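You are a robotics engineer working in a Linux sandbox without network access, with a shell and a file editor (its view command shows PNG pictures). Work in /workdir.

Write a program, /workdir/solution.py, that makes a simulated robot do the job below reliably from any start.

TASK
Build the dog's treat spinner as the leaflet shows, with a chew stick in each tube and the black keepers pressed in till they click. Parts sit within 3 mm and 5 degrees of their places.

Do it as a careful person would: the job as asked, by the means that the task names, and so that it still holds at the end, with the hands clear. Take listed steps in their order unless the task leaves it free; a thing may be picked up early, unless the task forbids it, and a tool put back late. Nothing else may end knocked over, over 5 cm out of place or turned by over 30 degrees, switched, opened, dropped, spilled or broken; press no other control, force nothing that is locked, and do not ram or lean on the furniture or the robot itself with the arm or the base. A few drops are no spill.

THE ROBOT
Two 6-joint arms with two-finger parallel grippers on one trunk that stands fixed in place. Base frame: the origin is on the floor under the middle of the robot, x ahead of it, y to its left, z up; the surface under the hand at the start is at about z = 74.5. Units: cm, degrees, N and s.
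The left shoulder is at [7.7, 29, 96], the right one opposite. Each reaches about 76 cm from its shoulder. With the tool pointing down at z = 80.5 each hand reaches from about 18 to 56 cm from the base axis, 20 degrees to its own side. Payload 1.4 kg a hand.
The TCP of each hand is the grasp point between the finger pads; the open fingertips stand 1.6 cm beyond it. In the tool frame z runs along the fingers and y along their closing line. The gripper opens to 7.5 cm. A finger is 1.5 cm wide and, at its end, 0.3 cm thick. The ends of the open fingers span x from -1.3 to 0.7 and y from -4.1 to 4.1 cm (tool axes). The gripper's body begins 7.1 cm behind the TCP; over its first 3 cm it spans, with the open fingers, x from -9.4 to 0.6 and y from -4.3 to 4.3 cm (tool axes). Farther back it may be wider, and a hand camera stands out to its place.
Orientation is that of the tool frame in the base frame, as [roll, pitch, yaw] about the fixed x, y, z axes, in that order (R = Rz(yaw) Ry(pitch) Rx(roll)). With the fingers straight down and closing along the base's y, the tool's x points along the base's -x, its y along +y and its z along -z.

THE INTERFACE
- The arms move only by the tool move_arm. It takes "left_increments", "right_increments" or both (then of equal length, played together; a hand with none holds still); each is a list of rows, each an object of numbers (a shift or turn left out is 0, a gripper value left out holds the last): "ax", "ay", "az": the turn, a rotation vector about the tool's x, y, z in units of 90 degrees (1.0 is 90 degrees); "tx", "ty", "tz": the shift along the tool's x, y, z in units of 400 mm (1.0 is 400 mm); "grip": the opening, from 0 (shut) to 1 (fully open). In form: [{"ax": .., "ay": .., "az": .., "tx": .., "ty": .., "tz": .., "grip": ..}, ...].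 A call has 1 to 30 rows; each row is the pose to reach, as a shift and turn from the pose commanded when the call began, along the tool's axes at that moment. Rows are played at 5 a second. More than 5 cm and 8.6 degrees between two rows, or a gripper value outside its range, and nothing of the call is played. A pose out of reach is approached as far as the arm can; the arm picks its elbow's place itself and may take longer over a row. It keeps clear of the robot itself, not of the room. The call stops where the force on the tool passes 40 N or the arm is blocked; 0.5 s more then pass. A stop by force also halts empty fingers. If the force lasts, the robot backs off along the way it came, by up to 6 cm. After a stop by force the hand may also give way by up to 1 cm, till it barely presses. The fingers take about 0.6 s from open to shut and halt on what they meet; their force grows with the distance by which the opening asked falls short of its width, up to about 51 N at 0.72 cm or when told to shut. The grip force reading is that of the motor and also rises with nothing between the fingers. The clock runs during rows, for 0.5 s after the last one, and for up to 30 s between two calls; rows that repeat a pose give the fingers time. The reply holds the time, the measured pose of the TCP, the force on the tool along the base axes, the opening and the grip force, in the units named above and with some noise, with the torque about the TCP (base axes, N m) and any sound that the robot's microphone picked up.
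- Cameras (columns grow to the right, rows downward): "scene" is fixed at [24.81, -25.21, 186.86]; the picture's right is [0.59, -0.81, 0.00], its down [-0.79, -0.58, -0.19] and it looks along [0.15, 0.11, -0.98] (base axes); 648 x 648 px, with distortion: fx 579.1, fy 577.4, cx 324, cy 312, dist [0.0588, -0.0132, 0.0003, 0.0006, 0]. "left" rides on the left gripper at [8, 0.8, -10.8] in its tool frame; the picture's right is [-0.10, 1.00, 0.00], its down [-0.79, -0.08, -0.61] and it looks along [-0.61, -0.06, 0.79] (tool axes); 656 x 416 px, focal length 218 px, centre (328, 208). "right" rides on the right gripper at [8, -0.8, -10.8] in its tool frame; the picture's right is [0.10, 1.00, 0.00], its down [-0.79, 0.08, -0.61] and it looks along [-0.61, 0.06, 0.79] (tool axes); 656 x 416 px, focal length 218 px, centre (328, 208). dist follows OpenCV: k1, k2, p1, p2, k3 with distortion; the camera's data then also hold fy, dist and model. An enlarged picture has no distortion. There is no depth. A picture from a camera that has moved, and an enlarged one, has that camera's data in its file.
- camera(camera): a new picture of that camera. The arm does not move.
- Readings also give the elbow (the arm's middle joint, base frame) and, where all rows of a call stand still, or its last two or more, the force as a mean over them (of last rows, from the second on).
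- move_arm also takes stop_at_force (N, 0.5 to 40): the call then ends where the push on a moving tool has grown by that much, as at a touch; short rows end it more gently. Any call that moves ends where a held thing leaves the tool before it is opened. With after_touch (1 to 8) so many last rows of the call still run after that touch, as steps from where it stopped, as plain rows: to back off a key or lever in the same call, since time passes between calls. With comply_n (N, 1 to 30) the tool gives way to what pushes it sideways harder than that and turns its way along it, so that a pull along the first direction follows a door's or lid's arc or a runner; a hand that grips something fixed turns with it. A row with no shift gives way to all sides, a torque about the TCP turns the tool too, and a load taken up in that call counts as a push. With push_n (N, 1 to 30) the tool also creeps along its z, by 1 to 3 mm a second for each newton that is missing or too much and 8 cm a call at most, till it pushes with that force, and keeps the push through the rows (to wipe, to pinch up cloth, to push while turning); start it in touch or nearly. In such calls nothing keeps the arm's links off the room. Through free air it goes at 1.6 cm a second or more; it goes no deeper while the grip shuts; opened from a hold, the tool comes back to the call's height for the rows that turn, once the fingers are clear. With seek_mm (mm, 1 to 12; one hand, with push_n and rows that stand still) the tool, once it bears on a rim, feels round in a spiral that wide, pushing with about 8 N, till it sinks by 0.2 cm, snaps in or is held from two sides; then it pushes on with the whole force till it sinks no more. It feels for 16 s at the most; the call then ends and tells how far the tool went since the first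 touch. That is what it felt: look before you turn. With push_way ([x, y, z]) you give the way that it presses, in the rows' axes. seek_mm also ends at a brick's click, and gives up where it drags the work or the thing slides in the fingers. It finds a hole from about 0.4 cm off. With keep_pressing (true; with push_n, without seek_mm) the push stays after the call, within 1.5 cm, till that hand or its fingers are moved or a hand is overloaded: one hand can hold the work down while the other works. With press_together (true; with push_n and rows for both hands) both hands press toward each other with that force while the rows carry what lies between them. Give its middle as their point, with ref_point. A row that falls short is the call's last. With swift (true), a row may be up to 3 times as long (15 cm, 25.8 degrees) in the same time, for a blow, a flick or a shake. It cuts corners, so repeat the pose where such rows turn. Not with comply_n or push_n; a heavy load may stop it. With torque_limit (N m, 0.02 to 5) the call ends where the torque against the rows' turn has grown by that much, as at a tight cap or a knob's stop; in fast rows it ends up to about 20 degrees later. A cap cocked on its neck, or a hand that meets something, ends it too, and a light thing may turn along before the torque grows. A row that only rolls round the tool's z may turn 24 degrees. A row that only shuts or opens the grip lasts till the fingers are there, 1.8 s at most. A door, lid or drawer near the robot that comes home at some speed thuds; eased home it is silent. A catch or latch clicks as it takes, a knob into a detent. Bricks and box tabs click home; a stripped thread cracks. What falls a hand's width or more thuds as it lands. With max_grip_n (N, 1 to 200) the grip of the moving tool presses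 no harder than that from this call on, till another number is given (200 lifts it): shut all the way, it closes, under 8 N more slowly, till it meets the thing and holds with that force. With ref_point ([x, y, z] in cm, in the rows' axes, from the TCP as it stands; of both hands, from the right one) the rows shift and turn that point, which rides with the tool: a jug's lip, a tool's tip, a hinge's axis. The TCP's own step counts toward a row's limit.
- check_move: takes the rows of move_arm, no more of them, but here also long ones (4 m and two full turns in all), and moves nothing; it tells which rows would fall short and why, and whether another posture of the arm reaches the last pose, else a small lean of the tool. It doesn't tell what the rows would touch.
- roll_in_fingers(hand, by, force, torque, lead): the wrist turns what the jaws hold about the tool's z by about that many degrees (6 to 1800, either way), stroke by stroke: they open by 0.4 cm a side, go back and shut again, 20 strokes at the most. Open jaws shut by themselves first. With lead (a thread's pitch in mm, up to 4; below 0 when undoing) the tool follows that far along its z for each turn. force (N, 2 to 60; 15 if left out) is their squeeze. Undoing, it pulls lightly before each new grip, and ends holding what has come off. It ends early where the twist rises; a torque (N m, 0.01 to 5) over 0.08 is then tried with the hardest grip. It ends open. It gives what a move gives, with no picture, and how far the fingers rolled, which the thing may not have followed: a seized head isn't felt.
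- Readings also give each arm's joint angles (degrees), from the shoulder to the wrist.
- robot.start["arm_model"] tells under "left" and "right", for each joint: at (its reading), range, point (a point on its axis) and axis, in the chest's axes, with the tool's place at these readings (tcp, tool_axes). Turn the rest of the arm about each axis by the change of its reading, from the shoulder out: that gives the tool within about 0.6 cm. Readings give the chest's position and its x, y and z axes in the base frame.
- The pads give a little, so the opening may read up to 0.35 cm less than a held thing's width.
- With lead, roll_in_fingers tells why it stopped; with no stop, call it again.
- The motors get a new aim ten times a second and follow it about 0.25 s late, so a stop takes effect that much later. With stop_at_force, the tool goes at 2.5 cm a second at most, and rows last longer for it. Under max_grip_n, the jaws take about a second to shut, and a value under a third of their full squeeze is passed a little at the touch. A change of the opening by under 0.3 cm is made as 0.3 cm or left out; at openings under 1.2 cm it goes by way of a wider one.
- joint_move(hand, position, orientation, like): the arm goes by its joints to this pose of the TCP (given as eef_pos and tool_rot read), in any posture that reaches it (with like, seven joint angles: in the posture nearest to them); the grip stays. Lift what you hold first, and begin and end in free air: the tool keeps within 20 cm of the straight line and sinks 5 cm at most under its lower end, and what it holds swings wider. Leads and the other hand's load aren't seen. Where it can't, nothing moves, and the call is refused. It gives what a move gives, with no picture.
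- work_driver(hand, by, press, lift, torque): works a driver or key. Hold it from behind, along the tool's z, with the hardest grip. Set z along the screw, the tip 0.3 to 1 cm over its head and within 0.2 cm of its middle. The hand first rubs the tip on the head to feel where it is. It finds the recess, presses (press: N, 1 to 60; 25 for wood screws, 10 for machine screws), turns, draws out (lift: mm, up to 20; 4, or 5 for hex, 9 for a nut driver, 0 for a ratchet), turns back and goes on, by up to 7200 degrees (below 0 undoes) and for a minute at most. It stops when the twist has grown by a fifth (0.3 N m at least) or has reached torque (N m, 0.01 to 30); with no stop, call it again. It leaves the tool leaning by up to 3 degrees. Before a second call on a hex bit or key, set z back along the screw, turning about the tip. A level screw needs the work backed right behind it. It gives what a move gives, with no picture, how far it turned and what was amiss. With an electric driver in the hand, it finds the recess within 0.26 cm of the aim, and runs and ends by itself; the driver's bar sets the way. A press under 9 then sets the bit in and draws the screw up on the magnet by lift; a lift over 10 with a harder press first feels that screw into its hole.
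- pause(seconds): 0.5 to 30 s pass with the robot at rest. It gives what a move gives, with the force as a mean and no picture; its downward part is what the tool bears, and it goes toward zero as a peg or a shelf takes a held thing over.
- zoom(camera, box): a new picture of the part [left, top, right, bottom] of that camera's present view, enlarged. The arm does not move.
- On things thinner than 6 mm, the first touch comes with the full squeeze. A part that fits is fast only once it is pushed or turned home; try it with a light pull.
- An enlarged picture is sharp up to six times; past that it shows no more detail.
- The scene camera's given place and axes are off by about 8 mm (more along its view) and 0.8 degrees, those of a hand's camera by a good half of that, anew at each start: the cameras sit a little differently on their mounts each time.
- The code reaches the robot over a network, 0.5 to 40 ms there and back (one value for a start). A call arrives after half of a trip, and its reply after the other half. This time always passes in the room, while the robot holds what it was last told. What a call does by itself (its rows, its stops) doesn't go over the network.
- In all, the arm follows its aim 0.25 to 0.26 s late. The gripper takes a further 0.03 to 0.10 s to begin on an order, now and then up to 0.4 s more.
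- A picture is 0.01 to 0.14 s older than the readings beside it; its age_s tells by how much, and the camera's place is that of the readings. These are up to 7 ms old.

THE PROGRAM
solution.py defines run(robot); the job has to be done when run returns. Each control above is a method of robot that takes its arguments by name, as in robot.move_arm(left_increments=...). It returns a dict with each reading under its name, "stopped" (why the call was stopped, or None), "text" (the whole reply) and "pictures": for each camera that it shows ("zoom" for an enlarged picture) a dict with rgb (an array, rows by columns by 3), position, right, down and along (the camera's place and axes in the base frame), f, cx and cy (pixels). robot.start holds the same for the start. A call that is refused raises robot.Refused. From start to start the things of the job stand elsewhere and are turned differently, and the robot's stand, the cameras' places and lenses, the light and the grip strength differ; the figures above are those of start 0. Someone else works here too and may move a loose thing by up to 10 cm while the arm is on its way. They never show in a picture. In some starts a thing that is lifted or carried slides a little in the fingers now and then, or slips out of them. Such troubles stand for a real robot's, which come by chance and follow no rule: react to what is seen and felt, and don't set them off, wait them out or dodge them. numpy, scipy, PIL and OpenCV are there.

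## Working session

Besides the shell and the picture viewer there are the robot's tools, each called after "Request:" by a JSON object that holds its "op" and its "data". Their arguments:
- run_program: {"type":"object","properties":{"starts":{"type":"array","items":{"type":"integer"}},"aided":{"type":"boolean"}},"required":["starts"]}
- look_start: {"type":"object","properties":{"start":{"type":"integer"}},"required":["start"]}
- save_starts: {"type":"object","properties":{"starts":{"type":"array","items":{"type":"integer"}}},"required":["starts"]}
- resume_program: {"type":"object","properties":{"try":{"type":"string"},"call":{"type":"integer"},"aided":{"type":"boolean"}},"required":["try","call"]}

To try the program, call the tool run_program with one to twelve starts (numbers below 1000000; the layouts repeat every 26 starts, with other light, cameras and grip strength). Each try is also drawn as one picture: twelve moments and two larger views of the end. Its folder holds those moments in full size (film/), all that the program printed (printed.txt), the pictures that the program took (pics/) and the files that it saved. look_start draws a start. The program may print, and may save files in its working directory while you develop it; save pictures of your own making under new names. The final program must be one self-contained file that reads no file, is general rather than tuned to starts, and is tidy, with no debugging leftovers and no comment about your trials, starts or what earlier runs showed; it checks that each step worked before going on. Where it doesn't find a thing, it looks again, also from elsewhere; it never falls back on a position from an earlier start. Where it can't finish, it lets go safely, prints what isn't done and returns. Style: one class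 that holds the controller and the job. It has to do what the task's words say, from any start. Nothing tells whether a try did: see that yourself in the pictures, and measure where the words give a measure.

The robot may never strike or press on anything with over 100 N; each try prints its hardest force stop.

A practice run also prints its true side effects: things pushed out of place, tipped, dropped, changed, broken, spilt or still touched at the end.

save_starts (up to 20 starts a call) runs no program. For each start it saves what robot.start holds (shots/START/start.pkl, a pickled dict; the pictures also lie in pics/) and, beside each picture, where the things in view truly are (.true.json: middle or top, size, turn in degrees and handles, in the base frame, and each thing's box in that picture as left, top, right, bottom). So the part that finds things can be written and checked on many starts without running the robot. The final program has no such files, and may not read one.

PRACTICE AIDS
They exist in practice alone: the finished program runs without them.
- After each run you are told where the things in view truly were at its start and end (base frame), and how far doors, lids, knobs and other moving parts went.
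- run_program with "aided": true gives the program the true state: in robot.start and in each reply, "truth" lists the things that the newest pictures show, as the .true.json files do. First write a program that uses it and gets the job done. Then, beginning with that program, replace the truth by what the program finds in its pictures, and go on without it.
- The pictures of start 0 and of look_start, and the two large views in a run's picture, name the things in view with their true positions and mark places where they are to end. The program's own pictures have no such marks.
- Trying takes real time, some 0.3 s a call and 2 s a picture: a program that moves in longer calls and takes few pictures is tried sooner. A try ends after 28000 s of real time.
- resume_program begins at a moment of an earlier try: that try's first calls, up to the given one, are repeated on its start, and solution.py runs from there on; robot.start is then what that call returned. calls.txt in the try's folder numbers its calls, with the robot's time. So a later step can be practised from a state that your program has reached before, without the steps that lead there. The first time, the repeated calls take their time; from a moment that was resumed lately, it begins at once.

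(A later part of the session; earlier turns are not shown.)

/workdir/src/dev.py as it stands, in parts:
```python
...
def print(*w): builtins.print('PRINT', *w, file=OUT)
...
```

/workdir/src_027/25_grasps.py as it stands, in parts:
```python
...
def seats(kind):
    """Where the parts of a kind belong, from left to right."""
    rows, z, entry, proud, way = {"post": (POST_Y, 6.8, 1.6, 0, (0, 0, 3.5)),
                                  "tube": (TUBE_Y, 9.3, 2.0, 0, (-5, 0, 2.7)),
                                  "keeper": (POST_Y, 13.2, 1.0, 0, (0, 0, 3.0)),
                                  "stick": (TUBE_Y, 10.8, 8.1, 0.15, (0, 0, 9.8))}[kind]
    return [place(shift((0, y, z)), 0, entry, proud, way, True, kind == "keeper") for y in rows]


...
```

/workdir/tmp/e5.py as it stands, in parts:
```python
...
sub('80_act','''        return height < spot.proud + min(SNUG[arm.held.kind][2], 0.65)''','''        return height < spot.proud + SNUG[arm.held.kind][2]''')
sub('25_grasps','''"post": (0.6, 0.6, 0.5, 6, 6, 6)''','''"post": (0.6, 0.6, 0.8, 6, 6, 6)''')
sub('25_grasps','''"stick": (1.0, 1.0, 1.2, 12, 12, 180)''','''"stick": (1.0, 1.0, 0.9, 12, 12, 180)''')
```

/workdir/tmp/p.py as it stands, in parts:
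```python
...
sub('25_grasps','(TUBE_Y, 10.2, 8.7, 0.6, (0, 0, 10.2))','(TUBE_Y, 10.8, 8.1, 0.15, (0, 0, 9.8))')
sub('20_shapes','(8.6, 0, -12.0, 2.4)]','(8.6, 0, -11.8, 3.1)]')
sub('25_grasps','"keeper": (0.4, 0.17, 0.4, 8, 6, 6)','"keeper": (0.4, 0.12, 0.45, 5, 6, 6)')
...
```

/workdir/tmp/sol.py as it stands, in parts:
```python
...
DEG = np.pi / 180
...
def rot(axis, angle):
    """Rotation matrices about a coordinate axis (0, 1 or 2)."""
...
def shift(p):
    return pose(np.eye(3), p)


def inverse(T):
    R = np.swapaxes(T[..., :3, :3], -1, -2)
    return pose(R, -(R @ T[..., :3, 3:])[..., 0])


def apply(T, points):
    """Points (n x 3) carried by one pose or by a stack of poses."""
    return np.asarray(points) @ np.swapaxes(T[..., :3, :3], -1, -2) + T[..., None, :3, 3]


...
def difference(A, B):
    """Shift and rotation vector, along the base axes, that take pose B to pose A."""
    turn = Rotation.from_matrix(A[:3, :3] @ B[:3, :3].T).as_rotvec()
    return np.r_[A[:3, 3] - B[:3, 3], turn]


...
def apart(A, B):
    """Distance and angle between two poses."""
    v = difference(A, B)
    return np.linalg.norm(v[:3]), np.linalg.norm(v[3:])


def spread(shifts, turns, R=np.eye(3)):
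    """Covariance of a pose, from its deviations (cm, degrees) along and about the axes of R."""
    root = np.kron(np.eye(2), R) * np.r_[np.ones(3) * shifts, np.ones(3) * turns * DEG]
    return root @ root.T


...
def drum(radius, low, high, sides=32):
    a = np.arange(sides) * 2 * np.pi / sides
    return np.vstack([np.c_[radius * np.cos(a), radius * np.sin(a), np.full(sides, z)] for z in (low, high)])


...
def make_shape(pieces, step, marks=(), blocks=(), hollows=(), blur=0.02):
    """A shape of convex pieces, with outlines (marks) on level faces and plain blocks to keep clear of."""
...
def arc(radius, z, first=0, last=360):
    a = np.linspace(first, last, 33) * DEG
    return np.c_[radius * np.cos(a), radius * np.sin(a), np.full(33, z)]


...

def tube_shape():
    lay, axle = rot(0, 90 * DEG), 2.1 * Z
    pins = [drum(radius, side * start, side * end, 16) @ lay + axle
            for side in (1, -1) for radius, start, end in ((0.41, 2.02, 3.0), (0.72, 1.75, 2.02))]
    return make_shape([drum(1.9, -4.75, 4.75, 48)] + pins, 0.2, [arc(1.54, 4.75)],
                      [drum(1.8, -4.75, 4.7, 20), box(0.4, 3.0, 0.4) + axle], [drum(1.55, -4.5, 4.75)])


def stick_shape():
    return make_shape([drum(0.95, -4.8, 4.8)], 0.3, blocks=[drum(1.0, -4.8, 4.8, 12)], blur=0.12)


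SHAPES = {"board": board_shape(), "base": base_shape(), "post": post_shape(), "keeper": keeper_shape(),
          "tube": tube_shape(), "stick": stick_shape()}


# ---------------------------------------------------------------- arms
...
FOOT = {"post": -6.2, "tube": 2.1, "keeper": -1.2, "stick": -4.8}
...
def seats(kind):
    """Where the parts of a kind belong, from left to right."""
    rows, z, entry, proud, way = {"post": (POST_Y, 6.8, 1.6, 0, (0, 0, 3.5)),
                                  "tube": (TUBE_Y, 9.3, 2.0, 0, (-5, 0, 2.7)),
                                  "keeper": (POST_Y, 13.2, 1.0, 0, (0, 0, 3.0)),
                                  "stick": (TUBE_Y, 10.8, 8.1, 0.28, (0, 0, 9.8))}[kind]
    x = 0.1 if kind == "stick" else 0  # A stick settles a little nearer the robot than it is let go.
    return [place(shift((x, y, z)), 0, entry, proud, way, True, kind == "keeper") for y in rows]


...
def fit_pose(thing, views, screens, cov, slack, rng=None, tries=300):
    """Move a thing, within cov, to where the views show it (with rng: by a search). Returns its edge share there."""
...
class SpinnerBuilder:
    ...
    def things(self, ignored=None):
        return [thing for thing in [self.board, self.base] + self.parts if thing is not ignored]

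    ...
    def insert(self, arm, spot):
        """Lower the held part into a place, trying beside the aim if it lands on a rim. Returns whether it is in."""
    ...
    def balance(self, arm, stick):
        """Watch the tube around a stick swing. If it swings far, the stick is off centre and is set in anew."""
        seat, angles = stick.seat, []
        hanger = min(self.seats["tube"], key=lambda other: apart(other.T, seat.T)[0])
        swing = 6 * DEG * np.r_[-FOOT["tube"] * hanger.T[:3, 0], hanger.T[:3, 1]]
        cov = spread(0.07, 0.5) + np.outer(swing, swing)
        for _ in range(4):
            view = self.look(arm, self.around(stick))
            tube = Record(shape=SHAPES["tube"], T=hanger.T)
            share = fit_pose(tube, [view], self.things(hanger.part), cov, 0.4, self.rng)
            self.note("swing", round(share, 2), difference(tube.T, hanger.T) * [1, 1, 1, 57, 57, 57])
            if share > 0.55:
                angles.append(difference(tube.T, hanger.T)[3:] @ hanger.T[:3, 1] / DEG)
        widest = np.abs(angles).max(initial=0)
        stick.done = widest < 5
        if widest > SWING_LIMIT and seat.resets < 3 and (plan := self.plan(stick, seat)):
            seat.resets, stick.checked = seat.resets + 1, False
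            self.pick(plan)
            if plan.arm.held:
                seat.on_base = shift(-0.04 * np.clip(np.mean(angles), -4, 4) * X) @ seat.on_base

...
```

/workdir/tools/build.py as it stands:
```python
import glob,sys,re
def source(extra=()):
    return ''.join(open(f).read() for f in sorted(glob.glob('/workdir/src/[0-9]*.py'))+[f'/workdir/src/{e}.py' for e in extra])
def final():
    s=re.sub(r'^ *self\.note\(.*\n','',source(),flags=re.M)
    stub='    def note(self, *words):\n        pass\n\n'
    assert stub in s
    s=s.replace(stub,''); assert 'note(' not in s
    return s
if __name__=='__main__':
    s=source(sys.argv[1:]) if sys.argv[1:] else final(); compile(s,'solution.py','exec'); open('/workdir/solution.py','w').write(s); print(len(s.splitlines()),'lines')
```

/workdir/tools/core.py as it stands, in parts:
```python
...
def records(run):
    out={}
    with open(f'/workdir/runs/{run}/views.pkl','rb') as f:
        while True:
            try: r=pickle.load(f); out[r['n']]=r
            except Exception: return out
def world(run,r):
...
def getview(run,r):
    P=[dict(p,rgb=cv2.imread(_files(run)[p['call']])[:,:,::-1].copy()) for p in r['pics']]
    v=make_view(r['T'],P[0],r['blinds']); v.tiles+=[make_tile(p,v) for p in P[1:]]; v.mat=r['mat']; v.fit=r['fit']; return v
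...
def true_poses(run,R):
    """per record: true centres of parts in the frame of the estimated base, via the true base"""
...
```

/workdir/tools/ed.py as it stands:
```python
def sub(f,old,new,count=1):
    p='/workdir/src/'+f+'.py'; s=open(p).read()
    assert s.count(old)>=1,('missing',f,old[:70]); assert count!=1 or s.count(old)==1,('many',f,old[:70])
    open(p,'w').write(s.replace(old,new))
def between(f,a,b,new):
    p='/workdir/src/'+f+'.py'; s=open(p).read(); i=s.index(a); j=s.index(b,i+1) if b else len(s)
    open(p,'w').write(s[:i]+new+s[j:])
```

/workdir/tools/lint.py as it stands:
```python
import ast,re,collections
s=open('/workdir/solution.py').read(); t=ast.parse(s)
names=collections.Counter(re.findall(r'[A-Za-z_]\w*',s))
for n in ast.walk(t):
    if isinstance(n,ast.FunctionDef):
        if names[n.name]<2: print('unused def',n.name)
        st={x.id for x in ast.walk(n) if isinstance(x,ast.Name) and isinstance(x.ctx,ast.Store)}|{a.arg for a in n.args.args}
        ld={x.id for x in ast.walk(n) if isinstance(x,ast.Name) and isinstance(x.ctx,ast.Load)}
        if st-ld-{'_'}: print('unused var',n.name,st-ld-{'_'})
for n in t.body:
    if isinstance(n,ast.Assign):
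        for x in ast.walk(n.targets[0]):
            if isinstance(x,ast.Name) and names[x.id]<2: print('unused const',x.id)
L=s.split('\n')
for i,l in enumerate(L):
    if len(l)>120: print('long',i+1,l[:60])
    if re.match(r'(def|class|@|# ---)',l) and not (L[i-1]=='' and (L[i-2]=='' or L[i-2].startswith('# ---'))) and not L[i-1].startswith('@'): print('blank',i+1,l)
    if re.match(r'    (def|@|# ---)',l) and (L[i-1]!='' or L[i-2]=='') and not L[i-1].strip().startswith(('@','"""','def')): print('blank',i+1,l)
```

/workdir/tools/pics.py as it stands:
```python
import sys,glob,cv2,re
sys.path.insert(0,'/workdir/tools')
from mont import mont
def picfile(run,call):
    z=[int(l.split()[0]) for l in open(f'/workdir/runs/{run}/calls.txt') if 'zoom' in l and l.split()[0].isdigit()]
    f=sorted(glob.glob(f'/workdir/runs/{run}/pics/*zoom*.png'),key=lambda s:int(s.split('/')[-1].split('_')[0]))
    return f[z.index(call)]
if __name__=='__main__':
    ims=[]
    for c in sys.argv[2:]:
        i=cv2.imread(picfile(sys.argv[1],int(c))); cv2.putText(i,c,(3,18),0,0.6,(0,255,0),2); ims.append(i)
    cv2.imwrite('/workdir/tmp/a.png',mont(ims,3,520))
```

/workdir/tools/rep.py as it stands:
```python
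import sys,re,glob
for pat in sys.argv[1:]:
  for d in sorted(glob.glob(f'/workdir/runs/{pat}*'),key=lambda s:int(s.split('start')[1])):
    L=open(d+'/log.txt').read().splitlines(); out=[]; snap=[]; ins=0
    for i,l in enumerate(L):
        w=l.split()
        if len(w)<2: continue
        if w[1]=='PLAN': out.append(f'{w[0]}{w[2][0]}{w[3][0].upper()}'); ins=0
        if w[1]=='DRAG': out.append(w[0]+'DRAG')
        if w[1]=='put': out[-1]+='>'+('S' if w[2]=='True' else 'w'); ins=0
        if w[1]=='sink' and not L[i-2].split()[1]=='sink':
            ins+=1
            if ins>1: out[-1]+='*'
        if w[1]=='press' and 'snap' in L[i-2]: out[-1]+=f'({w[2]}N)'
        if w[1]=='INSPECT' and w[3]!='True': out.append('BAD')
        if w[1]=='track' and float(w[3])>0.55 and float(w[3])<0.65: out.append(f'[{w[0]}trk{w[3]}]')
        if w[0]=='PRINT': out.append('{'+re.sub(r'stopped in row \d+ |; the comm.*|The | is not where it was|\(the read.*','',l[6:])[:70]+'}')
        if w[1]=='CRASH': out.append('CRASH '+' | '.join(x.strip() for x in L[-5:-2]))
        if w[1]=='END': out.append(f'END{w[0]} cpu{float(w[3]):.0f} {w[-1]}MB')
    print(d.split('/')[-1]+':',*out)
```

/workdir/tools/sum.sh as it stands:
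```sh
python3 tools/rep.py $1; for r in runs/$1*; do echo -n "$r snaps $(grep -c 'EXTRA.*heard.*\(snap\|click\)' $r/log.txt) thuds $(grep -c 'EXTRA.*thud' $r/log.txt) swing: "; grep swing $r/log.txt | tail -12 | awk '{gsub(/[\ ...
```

```bash
cd /workdir && cat > tmp/sw2.py <<'E'
import sys,re; sys.path.insert(0,'tools')
from core import *
def shp(c,foot=4.75):
    lay, axle = rot(0, 90 * DEG), 2.1 * Z
    pins = [drum(radius, side * start, side * end, 16) @ lay + axle for side in (1, -1) for radius, start, end in ((0.41, 2.02, 3.0), (0.72, 1.75, 2.02))]
    body=np.vstack([drum(1.9,-foot+c,4.75,48),drum(1.9-c,-foot,4.75,48)]) if c else drum(1.9,-foot,4.75,48)
    return make_shape([body] + pins, 0.2, [arc(1.54, 4.75)])
S=[shp(0),shp(0,4.67),shp(0,4.6),shp(0.15),shp(0.25)]
rows=[]; rng=np.random.default_rng(0)
for d in sorted(glob.glob('runs/02[123]_*')):
    run=d[5:]
    try: R=records(run)
    except: continue
    k=0
    for l in open(d+'/log.txt'):
        w=l.split()
        if len(w)>1 and w[1]=='swing':
            k+=1
            if k%2: continue
            n=int(w[0]); r=R.get(n)
            if not r or not r['truth']: continue
            b,arm=world(run,r); p=r['pics'][-1]; sticks=[q for q in b.parts if q.kind=='stick' and q.seat]
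            def off(q):
                c=apply(inverse(r['T']),[q.T[:3,3]])[0]; return np.hypot(c[0]/c[2]*p['f']+p['cx']-328,c[1]/c[2]*p['f']+p['cy']-208)
            s=min(sticks,key=off); P=true_poses(run,{k:v for k,v in R.items() if k<=n})[n]
            tb=[x for x in P if x[0]=='tube' and abs(x[1][1]-s.T[1,3])<1]; st=[x for x in P if x[0]=='stick' and abs(x[1][1]-s.T[1,3])<1 and x[1][2]>9]
            if not(tb and st): continue
            try: v=getview(run,r)
            except Exception: continue
            h=min(b.seats['tube'],key=lambda o:apart(o.T,s.T)[0]); swing = 6 * DEG * np.r_[-FOOT["tube"] * h.T[:3, 0], h.T[:3, 1]]; cov = spread(0.07, 0.5) + np.outer(swing, swing)
            row=[tb[0][2]['tilt']*np.sign(st[0][1][0]-tb[0][1][0]+1e-6)]
            for sh in S:
                t=Record(shape=sh,T=h.T); sc=fit_pose(t,[v],b.things(h.part),cov,0.4,rng); row+=[difference(t.T,h.T)[3:]@h.T[:3,1]/DEG,sc]
            rows.append(row)
rows=np.array(rows); print(len(rows))
for k in range(len(S)):
    e=rows[:,1+2*k]-rows[:,0]; print(k,'bias %.2f sd %.2f share %.3f'%(np.median(e),1.5*np.median(abs(e-np.median(e))),rows[:,2+2*k].mean()))
E
python3 tmp/sw2.py
```

```text
62
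0 bias -0.73 sd 0.50 share 0.806
1 bias -0.29 sd 0.50 share 0.812
2 bias -0.09 sd 0.49 share 0.809
3 bias -0.08 sd 0.49 share 0.808
4 bias 0.22 sd 0.54 share 0.807
```

```bash
cd /workdir && python3 - <<'E'
import sys; sys.path.insert(0,'tools')
from ed import *
sub('20_shapes','def tube_shape():','def tube_shape(foot=-4.75):')
sub('20_shapes','[drum(1.9, -4.75, 4.75, 48)]','[drum(1.9, foot, 4.75, 48)]')
sub('20_shapes','''"stick": stick_shape()}
''','''"stick": stick_shape()}
HUNG_TUBE = tube_shape(-4.6)  # Its rounded foot makes a tube look shorter from above.
''')
sub('25_grasps','''    x = 0.1 if kind == "stick" else 0  # A stick settles a little nearer the robot than it is let go.
''','')
sub('25_grasps','shift((x, y, z)), 0, entry','shift((0, y, z)), 0, entry')
sub('90_job','Record(shape=SHAPES["tube"], T=hanger.T)','Record(shape=HUNG_TUBE, T=hanger.T)')
E
python3 tools/build.py && python3 tools/lint.py; python3 tools/build.py dev
```

```text
1996 lines
unused def run
unused def __init__
2062 lines
```

Request:
{"op": "run_program", "data": {"starts": [2002,2007,2012,2017,2022]}}

```text
start 2002: the program ran to its end; ended at 809 s after 748 calls; force stops 0; side effects: none; picture: runs/032_start2002/film.png
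truly, at the start (base frame, cm): forked post middle [54.1, 8.8, 81.5], turned 98.0 degrees; forked post middle [34.3, 20.0, 76.7], turned 0.0 degrees; forked post middle [51.4, 21.4, 76.2], turned 82.0 degrees; forked post middle [53.7, 32.4, 76.2], turned -122.0 degrees; treat tube middle [44.7, -54.8, 76.4], turned -13.0 degrees; chew stick middle [38.2, -28.5, 80.1], turned -90.0 degrees; treat tube middle [53.7, -30.2, 80.0], turned -141.0 degrees; chew stick middle [38.2, -35.5, 80.1], turned -90.0 degrees; treat tube middle [52.7, -38.9, 80.0], turned 133.0 degrees; chew stick middle [38.2, -42.5, 80.1], turned -90.0 degrees; axle keeper middle [32.9, 34.9, 75.7], turned 100.0 degrees; axle keeper middle [35.6, 5.3, 76.2], turned 93.0 degrees; axle keeper middle [57.5, 12.2, 76.2], turned -69.0 degrees; axle keeper middle [38.2, 13.2, 76.6], turned -90.0 degrees; spinner base middle [50.7, -7.5, 76.4], turned -90.0 degrees; spinner work board middle [50.7, -7.5, 75.9], turned -90.0 degrees
truly, at the end (base frame, cm): forked post middle [50.7, -10.6, 82.1], turned 90.0 degrees; forked post middle [50.7, -4.4, 82.1], turned -90.0 degrees; forked post middle [50.7, 1.8, 82.1], turned -90.0 degrees; forked post middle [50.7, -16.8, 82.1], turned 90.0 degrees; treat tube middle [50.7, -1.3, 84.6], turned 91.0 degrees; chew stick middle [50.7, -7.6, 86.1], turned -120.0 degrees; treat tube middle [50.8, -7.6, 84.6], turned -90.0 degrees; chew stick middle [50.7, -13.7, 86.1], turned -43.0 degrees; treat tube middle [50.7, -13.7, 84.6], turned -90.0 degrees; chew stick middle [50.7, -1.4, 86.1], turned 0.0 degrees; axle keeper middle [50.7, -10.6, 88.5], turned 90.0 degrees; axle keeper middle [50.7, -4.4, 88.5], turned 90.0 degrees; axle keeper middle [50.7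, 1.8, 88.5], turned 90.0 degrees; axle keeper middle [50.7, -16.8, 88.5], turned -90.0 degrees; ironing board middle [15.0, 70.0, 43.9], turned 0.0 degrees

start 2007: the program ran to its end; ended at 927 s after 768 calls; force stops 0; side effects: none; picture: runs/032_start2007/film.png
truly, at the start (base frame, cm): forked post middle [53.0, 33.6, 76.2], turned 105.0 degrees; forked post middle [37.7, -0.8, 81.5], turned -54.0 degrees; forked post middle [32.7, 24.1, 76.0], turned 0.0 degrees; forked post middle [50.9, 27.5, 81.5], turned 78.0 degrees; treat tube middle [58.3, -51.2, 76.4], turned -168.0 degrees; chew stick middle [38.2, -23.5, 80.1], turned -90.0 degrees; treat tube middle [36.1, -8.3, 80.0], turned -107.0 degrees; chew stick middle [38.2, -30.5, 80.1], turned -90.0 degrees; treat tube middle [53.5, -32.7, 80.0], turned -105.0 degrees; chew stick middle [38.2, -37.5, 80.1], turned -90.0 degrees; axle keeper middle [41.5, 29.5, 76.2], turned -179.0 degrees; axle keeper middle [34.4, 11.0, 76.2], turned 146.0 degrees; axle keeper middle [38.8, 10.8, 76.2], turned 176.0 degrees; axle keeper middle [53.7, 18.8, 76.2], turned -113.0 degrees; tea towel middle [25.0, 75.2, 88.2], its own corners [[8.3, 86.5, 88.0], [8.5, 86.1, 88.2], [9.2, 86.2, 88.3], [9.6, 86.2, 88.6]], 27% lying open; spinner base middle [50.7, -2.5, 76.4], turned -90.0 degrees
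truly, at the end (base frame, cm): forked post middle [50.7, 0.6, 82.1], turned -89.0 degrees; forked post middle [50.7, -11.8, 82.1], turned 90.0 degrees; forked post middle [50.7, 6.8, 82.1], turned -90.0 degrees; forked post middle [50.7, -5.6, 82.1], turned 90.0 degrees; treat tube middle [50.7, 3.7, 84.6], turned -91.0 degrees; chew stick middle [50.7, -2.5, 86.1], turned -119.0 degrees; treat tube middle [50.7, -2.6, 84.6], turned -90.0 degrees; chew stick middle [50.8, -8.7, 86.1], turned -104.0 degrees; treat tube middle [50.7, -8.8, 84.6], turned -90.0 degrees; chew stick middle [50.7, 3.6, 86.1], turned -89.0 degrees; axle keeper middle [50.7, -5.6, 88.5], turned 90.0 degrees; axle keeper middle [50.7, -11.8, 88.5], turned -90.0 degrees; axle keeper middle [50.7, 6.8, 88.5], turned 90.0 degrees; axle keeper middle [50.7, 0.6, 88.5], turned 91.0 degrees; tea towel middle [25.0, 75.2, 88.2], its own corners [[8.3, 86.5, 88.0], [8.5, 86.1, 88.2], [9.2, 86.2, 88.3], [9.6, 86.2, 88.6]], 27% lying open

start 2012: the program ran to its end; ended at 812 s after 732 calls; force stops 0; side effects: none; picture: runs/032_start2012/film.png
truly, at the start (base frame, cm): forked post middle [53.3, 45.2, 77.8], turned 19.0 degrees; forked post middle [39.0, 48.6, 76.2], turned -32.0 degrees; forked post middle [48.6, 52.5, 75.8], turned -118.0 degrees; forked post middle [50.9, 36.8, 77.8], turned 178.0 degrees; treat tube middle [58.8, -23.5, 80.0], turned 158.0 degrees; chew stick middle [43.2, -13.5, 80.1], turned -90.0 degrees; treat tube middle [59.2, -14.6, 80.0], turned 67.0 degrees; chew stick middle [43.2, -20.5, 80.1], turned -90.0 degrees; treat tube middle [49.0, -30.4, 80.0], turned 115.0 degrees; chew stick middle [43.2, -27.5, 80.1], turned -90.0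 degrees; axle keeper middle [60.9, 33.5, 76.2], turned 151.0 degrees; axle keeper middle [43.5, 23.6, 76.2], turned 25.0 degrees; axle keeper middle [39.8, 29.6, 76.2], turned 123.0 degrees; axle keeper middle [39.9, 6.9, 76.2], turned -130.0 degrees; spinner work board middle [55.7, 7.5, 75.9], turned -90.0 degrees; spinner base middle [55.7, 7.5, 76.4], turned -90.0 degrees
truly, at the end (base frame, cm): forked post middle [55.7, 4.4, 82.1], turned 89.0 degrees; forked post middle [55.7, 10.6, 82.1], turned -90.0 degrees; forked post middle [55.7, 16.8, 82.1], turned -90.0 degrees; forked post middle [55.7, -1.8, 82.1], turned 90.0 degrees; treat tube middle [55.7, 13.7, 84.6], turned 90.0 degrees; chew stick middle [55.9, 13.7, 86.1], turned -60.0 degrees; treat tube middle [55.8, 7.4, 84.6], turned 90.0 degrees; chew stick middle [55.7, 7.6, 86.1], turned -88.0 degrees; treat tube middle [55.7, 1.3, 84.6], turned 90.0 degrees; chew stick middle [55.7, 1.3, 86.1], turned -14.0 degrees; axle keeper middle [55.7, 16.8, 88.5], turned 90.0 degrees; axle keeper middle [55.7, -1.8, 88.5], turned -90.0 degrees; axle keeper middle [55.7, 4.4, 88.5], turned 89.0 degrees; axle keeper middle [55.7, 10.6, 88.5], turned 90.0 degrees; tea towel middle [30.0, 85.2, 88.2], its own corners [[13.3, 96.5, 88.0], [13.5, 96.1, 88.2], [14.2, 96.2, 88.3], [14.6, 96.2, 88.6]], 27% lying open

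start 2017: the program ran to its end; ended at 876 s after 806 calls; force stops 0; side effects: none; picture: runs/032_start2017/film.png
truly, at the start (base frame, cm): forked post middle [34.8, 9.3, 76.2], turned -31.0 degrees; forked post middle [53.3, 23.4, 76.2], turned -65.0 degrees; forked post middle [34.7, 19.1, 81.5], turned -74.0 degrees; forked post middle [51.5, 7.3, 78.0], turned -90.0 degrees; treat tube middle [51.3, -36.1, 80.0], turned -160.0 degrees; chew stick middle [38.2, -28.5, 80.1], turned -90.0 degrees; treat tube middle [53.8, -28.3, 80.0], turned 89.0 degrees; chew stick middle [38.2, -35.5, 80.1], turned -90.0 degrees; treat tube middle [42.7, -55.7, 76.4], turned -163.0 degrees; chew stick middle [38.2, -42.5, 80.1], turned -90.0 degrees; axle keeper middle [33.9, 27.5, 76.2], turned 172.0 degrees; axle keeper middle [42.2, 20.5, 76.2], turned -21.0 degrees; axle keeper middle [34.3, -8.2, 76.2], turned -136.0 degrees; axle keeper middle [38.9, 0.7, 76.2], turned 93.0 degrees; spinner base middle [50.7, -7.5, 76.4], turned -90.0 degrees; spinner work board middle [50.7, -7.5, 75.9], turned -90.0 degrees
truly, at the end (base frame, cm): forked post middle [50.7, 1.8, 82.1], turned -90.0 degrees; forked post middle [50.7, -4.4, 82.1], turned -90.0 degrees; forked post middle [50.7, -10.6, 82.1], turned -90.0 degrees; forked post middle [50.7, -16.8, 82.1], turned 90.0 degrees; treat tube middle [50.8, -1.3, 84.6], turned -90.0 degrees; chew stick middle [50.7, -13.8, 86.1], turned -91.0 degrees; treat tube middle [50.7, -7.6, 84.6], turned 90.0 degrees; chew stick middle [50.8, -7.6, 86.1], turned -1.0 degrees; treat tube middle [50.8, -13.7, 84.6], turned 90.0 degrees; chew stick middle [50.6, -1.5, 86.1], turned -1.0 degrees;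 axle keeper middle [50.7, 1.8, 88.5], turned 90.0 degrees; axle keeper middle [50.7, -4.4, 88.5], turned 90.0 degrees; axle keeper middle [50.7, -10.6, 88.5], turned 90.0 degrees; axle keeper middle [50.7, -16.8, 88.5], turned -91.0 degrees; tea towel middle [25.0, 70.2, 88.2], its own corners [[8.3, 81.5, 88.0], [8.5, 81.1, 88.2], [9.2, 81.2, 88.3], [9.6, 81.2, 88.6]], 27% lying open; ironing board middle [15.0, 70.0, 43.9], turned 0.0 degrees

start 2022: the program ran to its end; ended at 960 s after 830 calls; force stops 0; side effects: none; picture: runs/032_start2022/film.png
truly, at the start (base frame, cm): forked post middle [50.8, 43.8, 77.1], turned 180.0 degrees; forked post middle [32.8, 28.0, 76.0], turned 0.0 degrees; forked post middle [32.6, 48.6, 75.9], turned -24.0 degrees; forked post middle [40.3, 18.9, 77.4], turned -12.0 degrees; treat tube middle [52.5, -35.4, 79.2], turned -117.0 degrees; chew stick middle [38.2, -13.5, 80.1], turned -90.0 degrees; treat tube middle [37.8, 4.3, 80.0], turned 82.0 degrees; chew stick middle [38.2, -20.5, 80.1], turned -90.0 degrees; treat tube middle [51.0, -22.2, 80.0], turned 171.0 degrees; chew stick middle [38.2, -27.5, 80.1], turned -90.0 degrees; axle keeper middle [55.4, 27.9, 76.2], turned 151.0 degrees; axle keeper middle [54.9, 40.3, 76.2], turned 1.0 degrees; axle keeper middle [35.3, 17.8, 76.2], turned 155.0 degrees; axle keeper middle [42.1, 34.3, 76.2], turned 133.0 degrees; spinner work board middle [50.7, 7.5, 75.9], turned -90.0 degrees; spinner base middle [50.7, 7.5, 76.4], turned -90.0 degrees
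truly, at the end (base frame, cm): forked post middle [50.7, 16.8, 82.1], turned -90.0 degrees; forked post middle [50.7, -1.8, 82.1], turned 90.0 degrees; forked post middle [50.7, 4.4, 82.1], turned -90.0 degrees; forked post middle [50.7, 10.6, 82.1], turned -90.0 degrees; treat tube middle [50.7, 13.6, 84.6], turned -90.0 degrees; chew stick middle [50.7, 13.6, 86.1], turned -60.0 degrees; treat tube middle [50.7, 7.5, 84.6], turned 90.0 degrees; chew stick middle [50.8, 7.4, 86.1], turned 45.0 degrees; treat tube middle [50.7, 1.3, 84.6], turned -90.0 degrees; chew stick middle [50.8, 1.2, 86.1], turned 14.0 degrees; axle keeper middle [50.7, 10.6, 88.5], turned 90.0 degrees; axle keeper middle [50.7, -1.8, 88.5], turned -90.0 degrees; axle keeper middle [50.7, 4.4, 88.5], turned 90.0 degrees; axle keeper middle [50.7, 16.8, 88.5], turned 90.0 degrees; tea towel middle [25.0, 85.2, 88.2], its own corners [[8.3, 96.5, 88.0], [8.5, 96.1, 88.2], [9.2, 96.2, 88.3], [9.6, 96.2, 88.6]], 27% lying open
```

```bash
cd /workdir; bash tools/sum.sh 032; rm -rf src_032; cp -r src src_032; python3 tools/build.py && python3 tools/lint.py
```

```text
032_start2002: 42pL>w 64pR>S 96pR>S 128pL>w 151pL>S 185pL>w 207pL>S 239tR>w 262tR>S 295tR>S 328tR>S 362kR>S(20N) 398kL>w 423kR>S(17N) 460kL>w 485kL>S(17N) 522kL>S(17N) 560sR>S 615sR>S 665sR>S {spinner is built.} END747 cpu86 651MB
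032_start2007: 42pR>S 74pL>S 107pL>S 138pL>S 170tR>w 193tR>w 214tR>w 239tL>S 273tR>S 307tR>S 339kR>S(14N) 378kL>w 400kL>w 425kR>S(17N) 472kL>w 494kL>S(14N) 529kR>w 552kL>S(14N) 588sR>S 636sR>S 678sR>S {spinner is built.} END767 cpu90 640MB
032_start2012: 42pL>S 73pL>S 105pL>S 135pL>S 166tR>w 188tL>S 222tR>w 244tL>S 278tR>S 312kR>S(14N) 362kL>S(17N) 423kL>w 444kL>S(14N) 481kL>w 502kL>S(14N) 544sL>S [589trk0.56] 597sL>S 651sR>S [700trk0.58] {spinner is built.} END731 cpu80 638MB
032_start2017: 42pR>S 73pR>S 103pL>w 125pL>w 153pL>S 185pL>w 207pL>S 239tR>S 273tR>S 306tR>w 328tR>S 363kR>S(14N) 398kR>w 419kL>w 446kR>S(20N) 483kL>w 505kL>w 530kL>S(17N) 566kL>w 590kL>S(14N) 626sR>S 677sR>S 730sR>S {spinner is built.} END805 cpu88 646MB
032_start2022: 43pR>S 76pL>w 98pL>S 128pL>w 150pL>S 182pL>w 203pL>S 236tR>w 258tL>S 291tL>S 323tR>S 357kL>w 378kR>S(14N) 415kL>w 437kL>S(14N) 473kL {keeper.} 485kL>w 506kL>S(14N) 551DRAG 567kL>w 588kL>S(11N) 623sL>S 670sR>w 699sL>S 752sR>S [787trk0.58] {spinner is built.} END829 cpu100 656MB
runs/032_start2002 snaps 4 thuds 0 swing: 0.3 0.3 0.3 0.3 -0.6 -0.6 -0.6 -0.6 0.0 0.0 0.0 0.1 
runs/032_start2007 snaps 4 thuds 0 swing: -0.1 -0.1 -0.1 -0.1 0.4 -0.9 0.2 -0.5 0.7 0.8 0.8 0.8 
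runs/032_start2012 snaps 4 thuds 0 swing: 2.2 2.2 2.2 2.2 -0.2 -0.2 -0.2 -0.2 -0.7 -0.7 -0.7 -0.7 
runs/032_start2017 snaps 4 thuds 0 swing: -0.0 -3.1 -3.5 -0.0 -1.1 -1.1 -1.0 -1.0 0.4 0.4 0.4 0.4 
runs/032_start2022 snaps 4 thuds 0 swing: -0.6 -0.5 -0.5 -0.5 0.8 0.8 0.8 0.8 0.9 0.8 0.9 0.9 
1996 lines
unused def run
unused def __init__
```

Request:
{"op": "run_program", "data": {"starts": [2003,2008,2013,2018,2023]}}

```text
start 2003: the program ran to its end; ended at 839 s after 718 calls; force stops 0; side effects: none; picture: runs/033_start2003/film.png
truly, at the start (base frame, cm): forked post middle [54.8, 40.0, 76.2], turned 49.0 degrees; forked post middle [36.7, 27.4, 77.3], turned -1.0 degrees; forked post middle [35.2, -2.3, 76.2], turned -10.0 degrees; forked post middle [48.6, 19.2, 77.0], turned 92.0 degrees; treat tube middle [50.5, -38.2, 80.0], turned -172.0 degrees; chew stick middle [38.2, -18.5, 80.1], turned -90.0 degrees; treat tube middle [44.1, -22.6, 80.0], turned 97.0 degrees; chew stick middle [38.2, -25.5, 80.1], turned -90.0 degrees; treat tube middle [41.2, -45.3, 76.4], turned 166.0 degrees; chew stick middle [38.2, -32.5, 80.1], turned -90.0 degrees; axle keeper middle [34.1, 36.6, 76.2], turned 178.0 degrees; axle keeper middle [38.4, 18.4, 76.2], turned 40.0 degrees; axle keeper middle [52.3, 34.2, 76.2], turned 105.0 degrees; axle keeper middle [36.6, 45.1, 75.8], turned 90.0 degrees; spinner work board middle [50.7, 2.5, 75.9], turned -90.0 degrees; spinner base middle [50.7, 2.5, 76.4], turned -90.0 degrees
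truly, at the end (base frame, cm): forked post middle [50.7, 5.6, 82.1], turned -90.0 degrees; forked post middle [50.7, -0.6, 82.1], turned -90.0 degrees; forked post middle [50.7, -6.8, 82.1], turned 90.0 degrees; forked post middle [50.7, 11.8, 82.1], turned -90.0 degrees; treat tube middle [50.8, 8.8, 84.6], turned 90.0 degrees; chew stick middle [50.8, 8.7, 86.1], turned -59.0 degrees; treat tube middle [50.7, 2.6, 84.6], turned 90.0 degrees; chew stick middle [50.7, 2.5, 86.1], turned 1.0 degrees; treat tube middle [50.7, -3.7, 84.6], turned -89.0 degrees; chew stick middle [50.6, -3.7, 86.1], turned -2.0 degrees; axle keeper middle [50.7, 5.6, 88.5], turned 90.0 degrees; axle keeper middle [50.7, -6.8, 88.5], turned -90.0 degrees; axle keeper middle [50.7, 11.8, 88.5], turned 90.0 degrees; axle keeper middle [50.7, -0.6, 88.5], turned 90.0 degrees
The spinner is built.

start 2008: the program ran to its end; ended at 1059 s after 907 calls; force stops 0; side effects: none; picture: runs/033_start2008/film.png
truly, at the start (base frame, cm): forked post middle [32.4, 38.0, 75.9], turned 0.0 degrees; forked post middle [34.8, 26.3, 76.9], turned 0.0 degrees; forked post middle [56.0, 26.0, 76.2], turned -31.0 degrees; forked post middle [39.8, 3.2, 76.2], turned -87.0 degrees; treat tube middle [52.6, -50.9, 76.4], turned 175.0 degrees; chew stick middle [38.2, -23.5, 80.1], turned -90.0 degrees; treat tube middle [34.6, -10.7, 80.0], turned -133.0 degrees; chew stick middle [38.2, -30.5, 80.1], turned -90.0 degrees; treat tube middle [52.7, -31.4, 80.0], turned -69.0 degrees; chew stick middle [38.2, -37.5, 80.1], turned -90.0 degrees; axle keeper middle [54.9, 35.3, 76.2], turned 105.0 degrees; axle keeper middle [42.7, 20.8, 76.2], turned -5.0 degrees;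 axle keeper middle [37.3, 11.6, 76.2], turned -154.0 degrees; axle keeper middle [52.6, 20.7, 76.2], turned 73.0 degrees; spinner base middle [50.7, -2.5, 76.4], turned -90.0 degrees; spinner work board middle [50.7, -2.5, 75.9], turned -90.0 degrees
truly, at the end (base frame, cm): forked post middle [50.7, -5.6, 82.1], turned -90.0 degrees; forked post middle [50.7, -11.8, 82.1], turned 89.0 degrees; forked post middle [50.7, 0.6, 82.1], turned -90.0 degrees; forked post middle [50.7, 6.8, 82.1], turned -90.0 degrees; treat tube middle [50.7, 3.7, 84.6], turned -90.0 degrees; chew stick middle [50.8, -8.7, 86.1], turned -14.0 degrees; treat tube middle [50.7, -2.5, 84.6], turned -90.0 degrees; chew stick middle [50.8, -2.6, 86.1], turned 0.0 degrees; treat tube middle [50.7, -8.8, 84.6], turned 89.0 degrees; chew stick middle [50.7, 3.6, 86.1], turned -89.0 degrees; axle keeper middle [50.7, 0.6, 88.5], turned 90.0 degrees; axle keeper middle [50.7, -11.8, 88.5], turned -90.0 degrees; axle keeper middle [50.7, -5.6, 88.5], turned 89.0 degrees; axle keeper middle [50.7, 6.8, 88.5], turned 91.0 degrees; tea towel middle [25.0, 75.2, 88.2], its own corners [[8.3, 86.5, 88.0], [8.5, 86.1, 88.2], [9.2, 86.2, 88.3], [9.6, 86.2, 88.6]], 27% lying open; ironing board middle [15.0, 75.0, 43.9], turned 0.0 degrees
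The spinner is built.

start 2013: the program ran to its end; ended at 1120 s after 1009 calls; force stops 0; side effects: none; picture: runs/033_start2013/film.png
truly, at the start (base frame, cm): forked post middle [55.4, 15.5, 76.2], turned -99.0 degrees; forked post middle [34.7, -5.5, 76.2], turned -5.0 degrees; forked post middle [32.4, 28.7, 75.9], turned -22.0 degrees; forked post middle [35.3, 19.0, 77.1], turned 180.0 degrees; treat tube middle [43.7, -60.4, 76.4], turned -5.0 degrees; chew stick middle [38.2, -33.5, 80.1], turned -90.0 degrees; treat tube middle [36.3, -25.2, 80.0], turned -10.0 degrees; chew stick middle [38.2, -40.5, 80.1], turned -90.0 degrees; treat tube middle [52.4, -39.8, 80.0], turned 5.0 degrees; chew stick middle [38.2, -47.5, 80.1], turned -90.0 degrees; axle keeper middle [36.8, 1.5, 76.2], turned 146.0 degrees; axle keeper middle [38.8, 29.4, 75.8], turned 90.0 degrees; axle keeper middle [37.7, -17.9, 76.2], turned -60.0 degrees; axle keeper middle [32.7, 7.0, 76.0], turned 180.0 degrees; spinner base middle [50.7, -12.5, 76.4], turned -90.0 degrees; spinner work board middle [50.7, -12.5, 75.9], turned -90.0 degrees
truly, at the end (base frame, cm): forked post middle [50.7, -9.4, 82.1], turned -90.0 degrees; forked post middle [50.7, -21.8, 82.1], turned 90.0 degrees; forked post middle [50.7, -3.2, 82.1], turned -90.0 degrees; forked post middle [50.7, -15.6, 82.1], turned 90.0 degrees; treat tube middle [50.7, -6.4, 84.6], turned 90.0 degrees; chew stick middle [50.7, -6.4, 86.1], turned -16.0 degrees; treat tube middle [50.7, -12.6, 84.6], turned 89.0 degrees; chew stick middle [50.7, -12.5, 86.1], turned -44.0 degrees; treat tube middle [50.8, -18.7, 84.6], turned 90.0 degrees; chew stick middle [50.7, -18.7, 86.1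], turned -16.0 degrees; axle keeper middle [50.7, -3.2, 88.5], turned 90.0 degrees; axle keeper middle [50.7, -15.6, 88.5], turned -90.0 degrees; axle keeper middle [50.7, -21.8, 88.5], turned -91.0 degrees; axle keeper middle [50.7, -9.4, 88.5], turned 91.0 degrees; tea towel middle [25.0, 65.2, 88.2], its own corners [[8.3, 76.5, 88.0], [8.5, 76.1, 88.2], [9.2, 76.2, 88.3], [9.6, 76.2, 88.6]], 27% lying open; ironing board middle [15.0, 65.0, 43.9], turned 0.0 degrees
Stopped: stopped in row 4 (left hand): the held thing left the tool; the commanded pose is now the measured one
The post is not where it was.
Stopped: stopped in row 14 (left hand): the held thing left the tool; the commanded pose is now the measured one
The post is not where it was.
The keeper is not where it was.
The spinner is built.

start 2018: the program ran to its end; ended at 1021 s after 852 calls; force stops 0; side effects: none; picture: runs/033_start2018/film.png
truly, at the start (base frame, cm): forked post middle [54.7, 37.0, 76.2], turned -74.0 degrees; forked post middle [36.0, 43.1, 75.7], turned 49.0 degrees; forked post middle [52.6, 24.5, 76.2], turned -84.0 degrees; forked post middle [42.5, 42.9, 76.2], turned 46.0 degrees; treat tube middle [48.8, -51.5, 76.4], turned 179.0 degrees; chew stick middle [38.2, -23.5, 80.1], turned -90.0 degrees; treat tube middle [49.1, -24.3, 80.0], turned -138.0 degrees; chew stick middle [38.2, -30.5, 80.1], turned -90.0 degrees; treat tube middle [55.2, -32.1, 80.0], turned 91.0 degrees; chew stick middle [38.2, -37.5, 80.1], turned -90.0 degrees; axle keeper middle [38.3, 6.9, 76.2], turned -92.0 degrees; axle keeper middle [33.0, 39.6, 75.4], turned 147.0 degrees; axle keeper middle [37.1, 13.8, 76.2], turned -106.0 degrees; axle keeper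 middle [55.2, 15.1, 76.2], turned -114.0 degrees; spinner base middle [50.7, -2.5, 76.4], turned -90.0 degrees; spinner work board middle [50.7, -2.5, 75.9], turned -90.0 degrees
truly, at the end (base frame, cm): forked post middle [50.7, -11.8, 82.1], turned 90.0 degrees; forked post middle [50.7, 0.6, 82.1], turned 90.0 degrees; forked post middle [50.7, -5.6, 82.1], turned -90.0 degrees; forked post middle [50.7, 6.8, 82.1], turned 90.0 degrees; treat tube middle [50.7, 3.7, 84.6], turned -90.0 degrees; chew stick middle [50.7, 3.8, 86.1], turned -89.0 degrees; treat tube middle [50.7, -2.5, 84.6], turned -90.0 degrees; chew stick middle [50.8, -2.5, 86.1], turned -44.0 degrees; treat tube middle [50.7, -8.8, 84.6], turned -90.0 degrees; chew stick middle [50.7, -8.8, 86.1], turned -13.0 degrees; axle keeper middle [50.7, -11.8, 88.5], turned -90.0 degrees; axle keeper middle [50.7, -5.6, 88.5], turned 89.0 degrees; axle keeper middle [50.7, 0.6, 88.5], turned 90.0 degrees; axle keeper middle [50.7, 6.8, 88.5], turned 90.0 degrees; tea towel middle [25.0, 75.2, 88.2], its own corners [[8.3, 86.5, 88.0], [8.5, 86.1, 88.2], [9.2, 86.2, 88.3], [9.6, 86.2, 88.6]], 27% lying open; ironing board middle [15.0, 75.0, 43.9], turned 0.0 degrees
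The spinner is built.

start 2023: the program ran to its end; ended at 4331 s after 4454 calls; force stops 0; side effects: none; picture: runs/033_start2023/film.png
truly, at the start (base frame, cm): forked post middle [45.3, 14.1, 77.0], turned 180.0 degrees; forked post middle [42.2, 21.9, 75.9], turned 0.0 degrees; forked post middle [46.0, -3.6, 76.2], turned -11.0 degrees; forked post middle [63.5, 10.7, 76.2], turned -148.0 degrees; treat tube middle [49.4, -55.3, 76.4], turned 169.0 degrees; chew stick middle [48.2, -28.5, 80.1], turned -90.0 degrees; treat tube middle [45.2, -10.7, 80.0], turned -131.0 degrees; chew stick middle [48.2, -35.5, 80.1], turned -90.0 degrees; treat tube middle [59.6, -34.8, 80.0], turned -69.0 degrees; chew stick middle [48.2, -42.5, 80.1], turned -90.0 degrees; axle keeper middle [44.0, 4.9, 76.2], turned -164.0 degrees; axle keeper middle [66.1, 24.5, 76.2], turned -46.0 degrees; axle keeper middle [45.4, 10.2, 76.2], turned 107.0 degrees; axle keeper middle [52.6, 22.4, 76.2], turned 160.0 degrees; tea towel middle [35.0, 70.2, 88.2], its own corners [[18.3, 81.5, 88.0], [18.5, 81.1, 88.2], [19.2, 81.2, 88.3], [19.6, 81.2, 88.6]], 27% lying open; ironing board middle [25.0, 70.0, 43.9], turned 0.0 degrees
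truly, at the end (base frame, cm): forked post middle [60.7, -4.4, 82.1], turned 90.0 degrees; forked post middle [60.7, -10.6, 82.1], turned -90.0 degrees; forked post middle [60.8, -16.8, 82.1], turned 90.0 degrees; forked post middle [60.7, 1.8, 82.1], turned -90.0 degrees; treat tube middle [60.7, -1.2, 84.6], turned -90.0 degrees; chew stick middle [48.2, -28.5, 80.1], turned -90.0 degrees; treat tube middle [60.7, -7.5, 84.6], turned -90.0 degrees; chew stick middle [48.2, -35.5, 80.1], turned -90.0 degrees; treat tube middle [60.7, -13.6, 84.6], turned 91.0 degrees; chew stick middle [48.2, -42.5, 80.1], turned -90.0 degrees; axle keeper middle [60.8, -16.8, 88.5], turned 90.0 degrees; axle keeper middle [60.7, -4.4, 88.5], turned 90.0 degrees; axle keeper middle [60.7, -10.6, 88.5], turned 90.0 degrees; axle keeper middle [46.0, 0.5, 76.2], turned 29.0 degrees; tea towel middle [35.0, 70.2, 88.2], its own corners [[18.3, 81.5, 88.0], [18.5, 81.1, 88.2], [19.2, 81.2, 88.3], [19.6, 81.2, 88.6]], 27% lying open; ironing board middle [25.0, 70.0, 43.9], turned 0.0 degrees
The keeper is not where it was.
Stopped: stopped in row 3 (left hand): the held thing left the tool; the commanded pose is now the measured one
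The keeper is not where it was.
Stopped: stopped in row 7 (left hand): the held thing left the tool; the commanded pose is now the measured one
The keeper is not where it was.
The keeper is not where it was.
Not in place, counting from the left: keeper 1, stick 1, stick 2, stick 3
```

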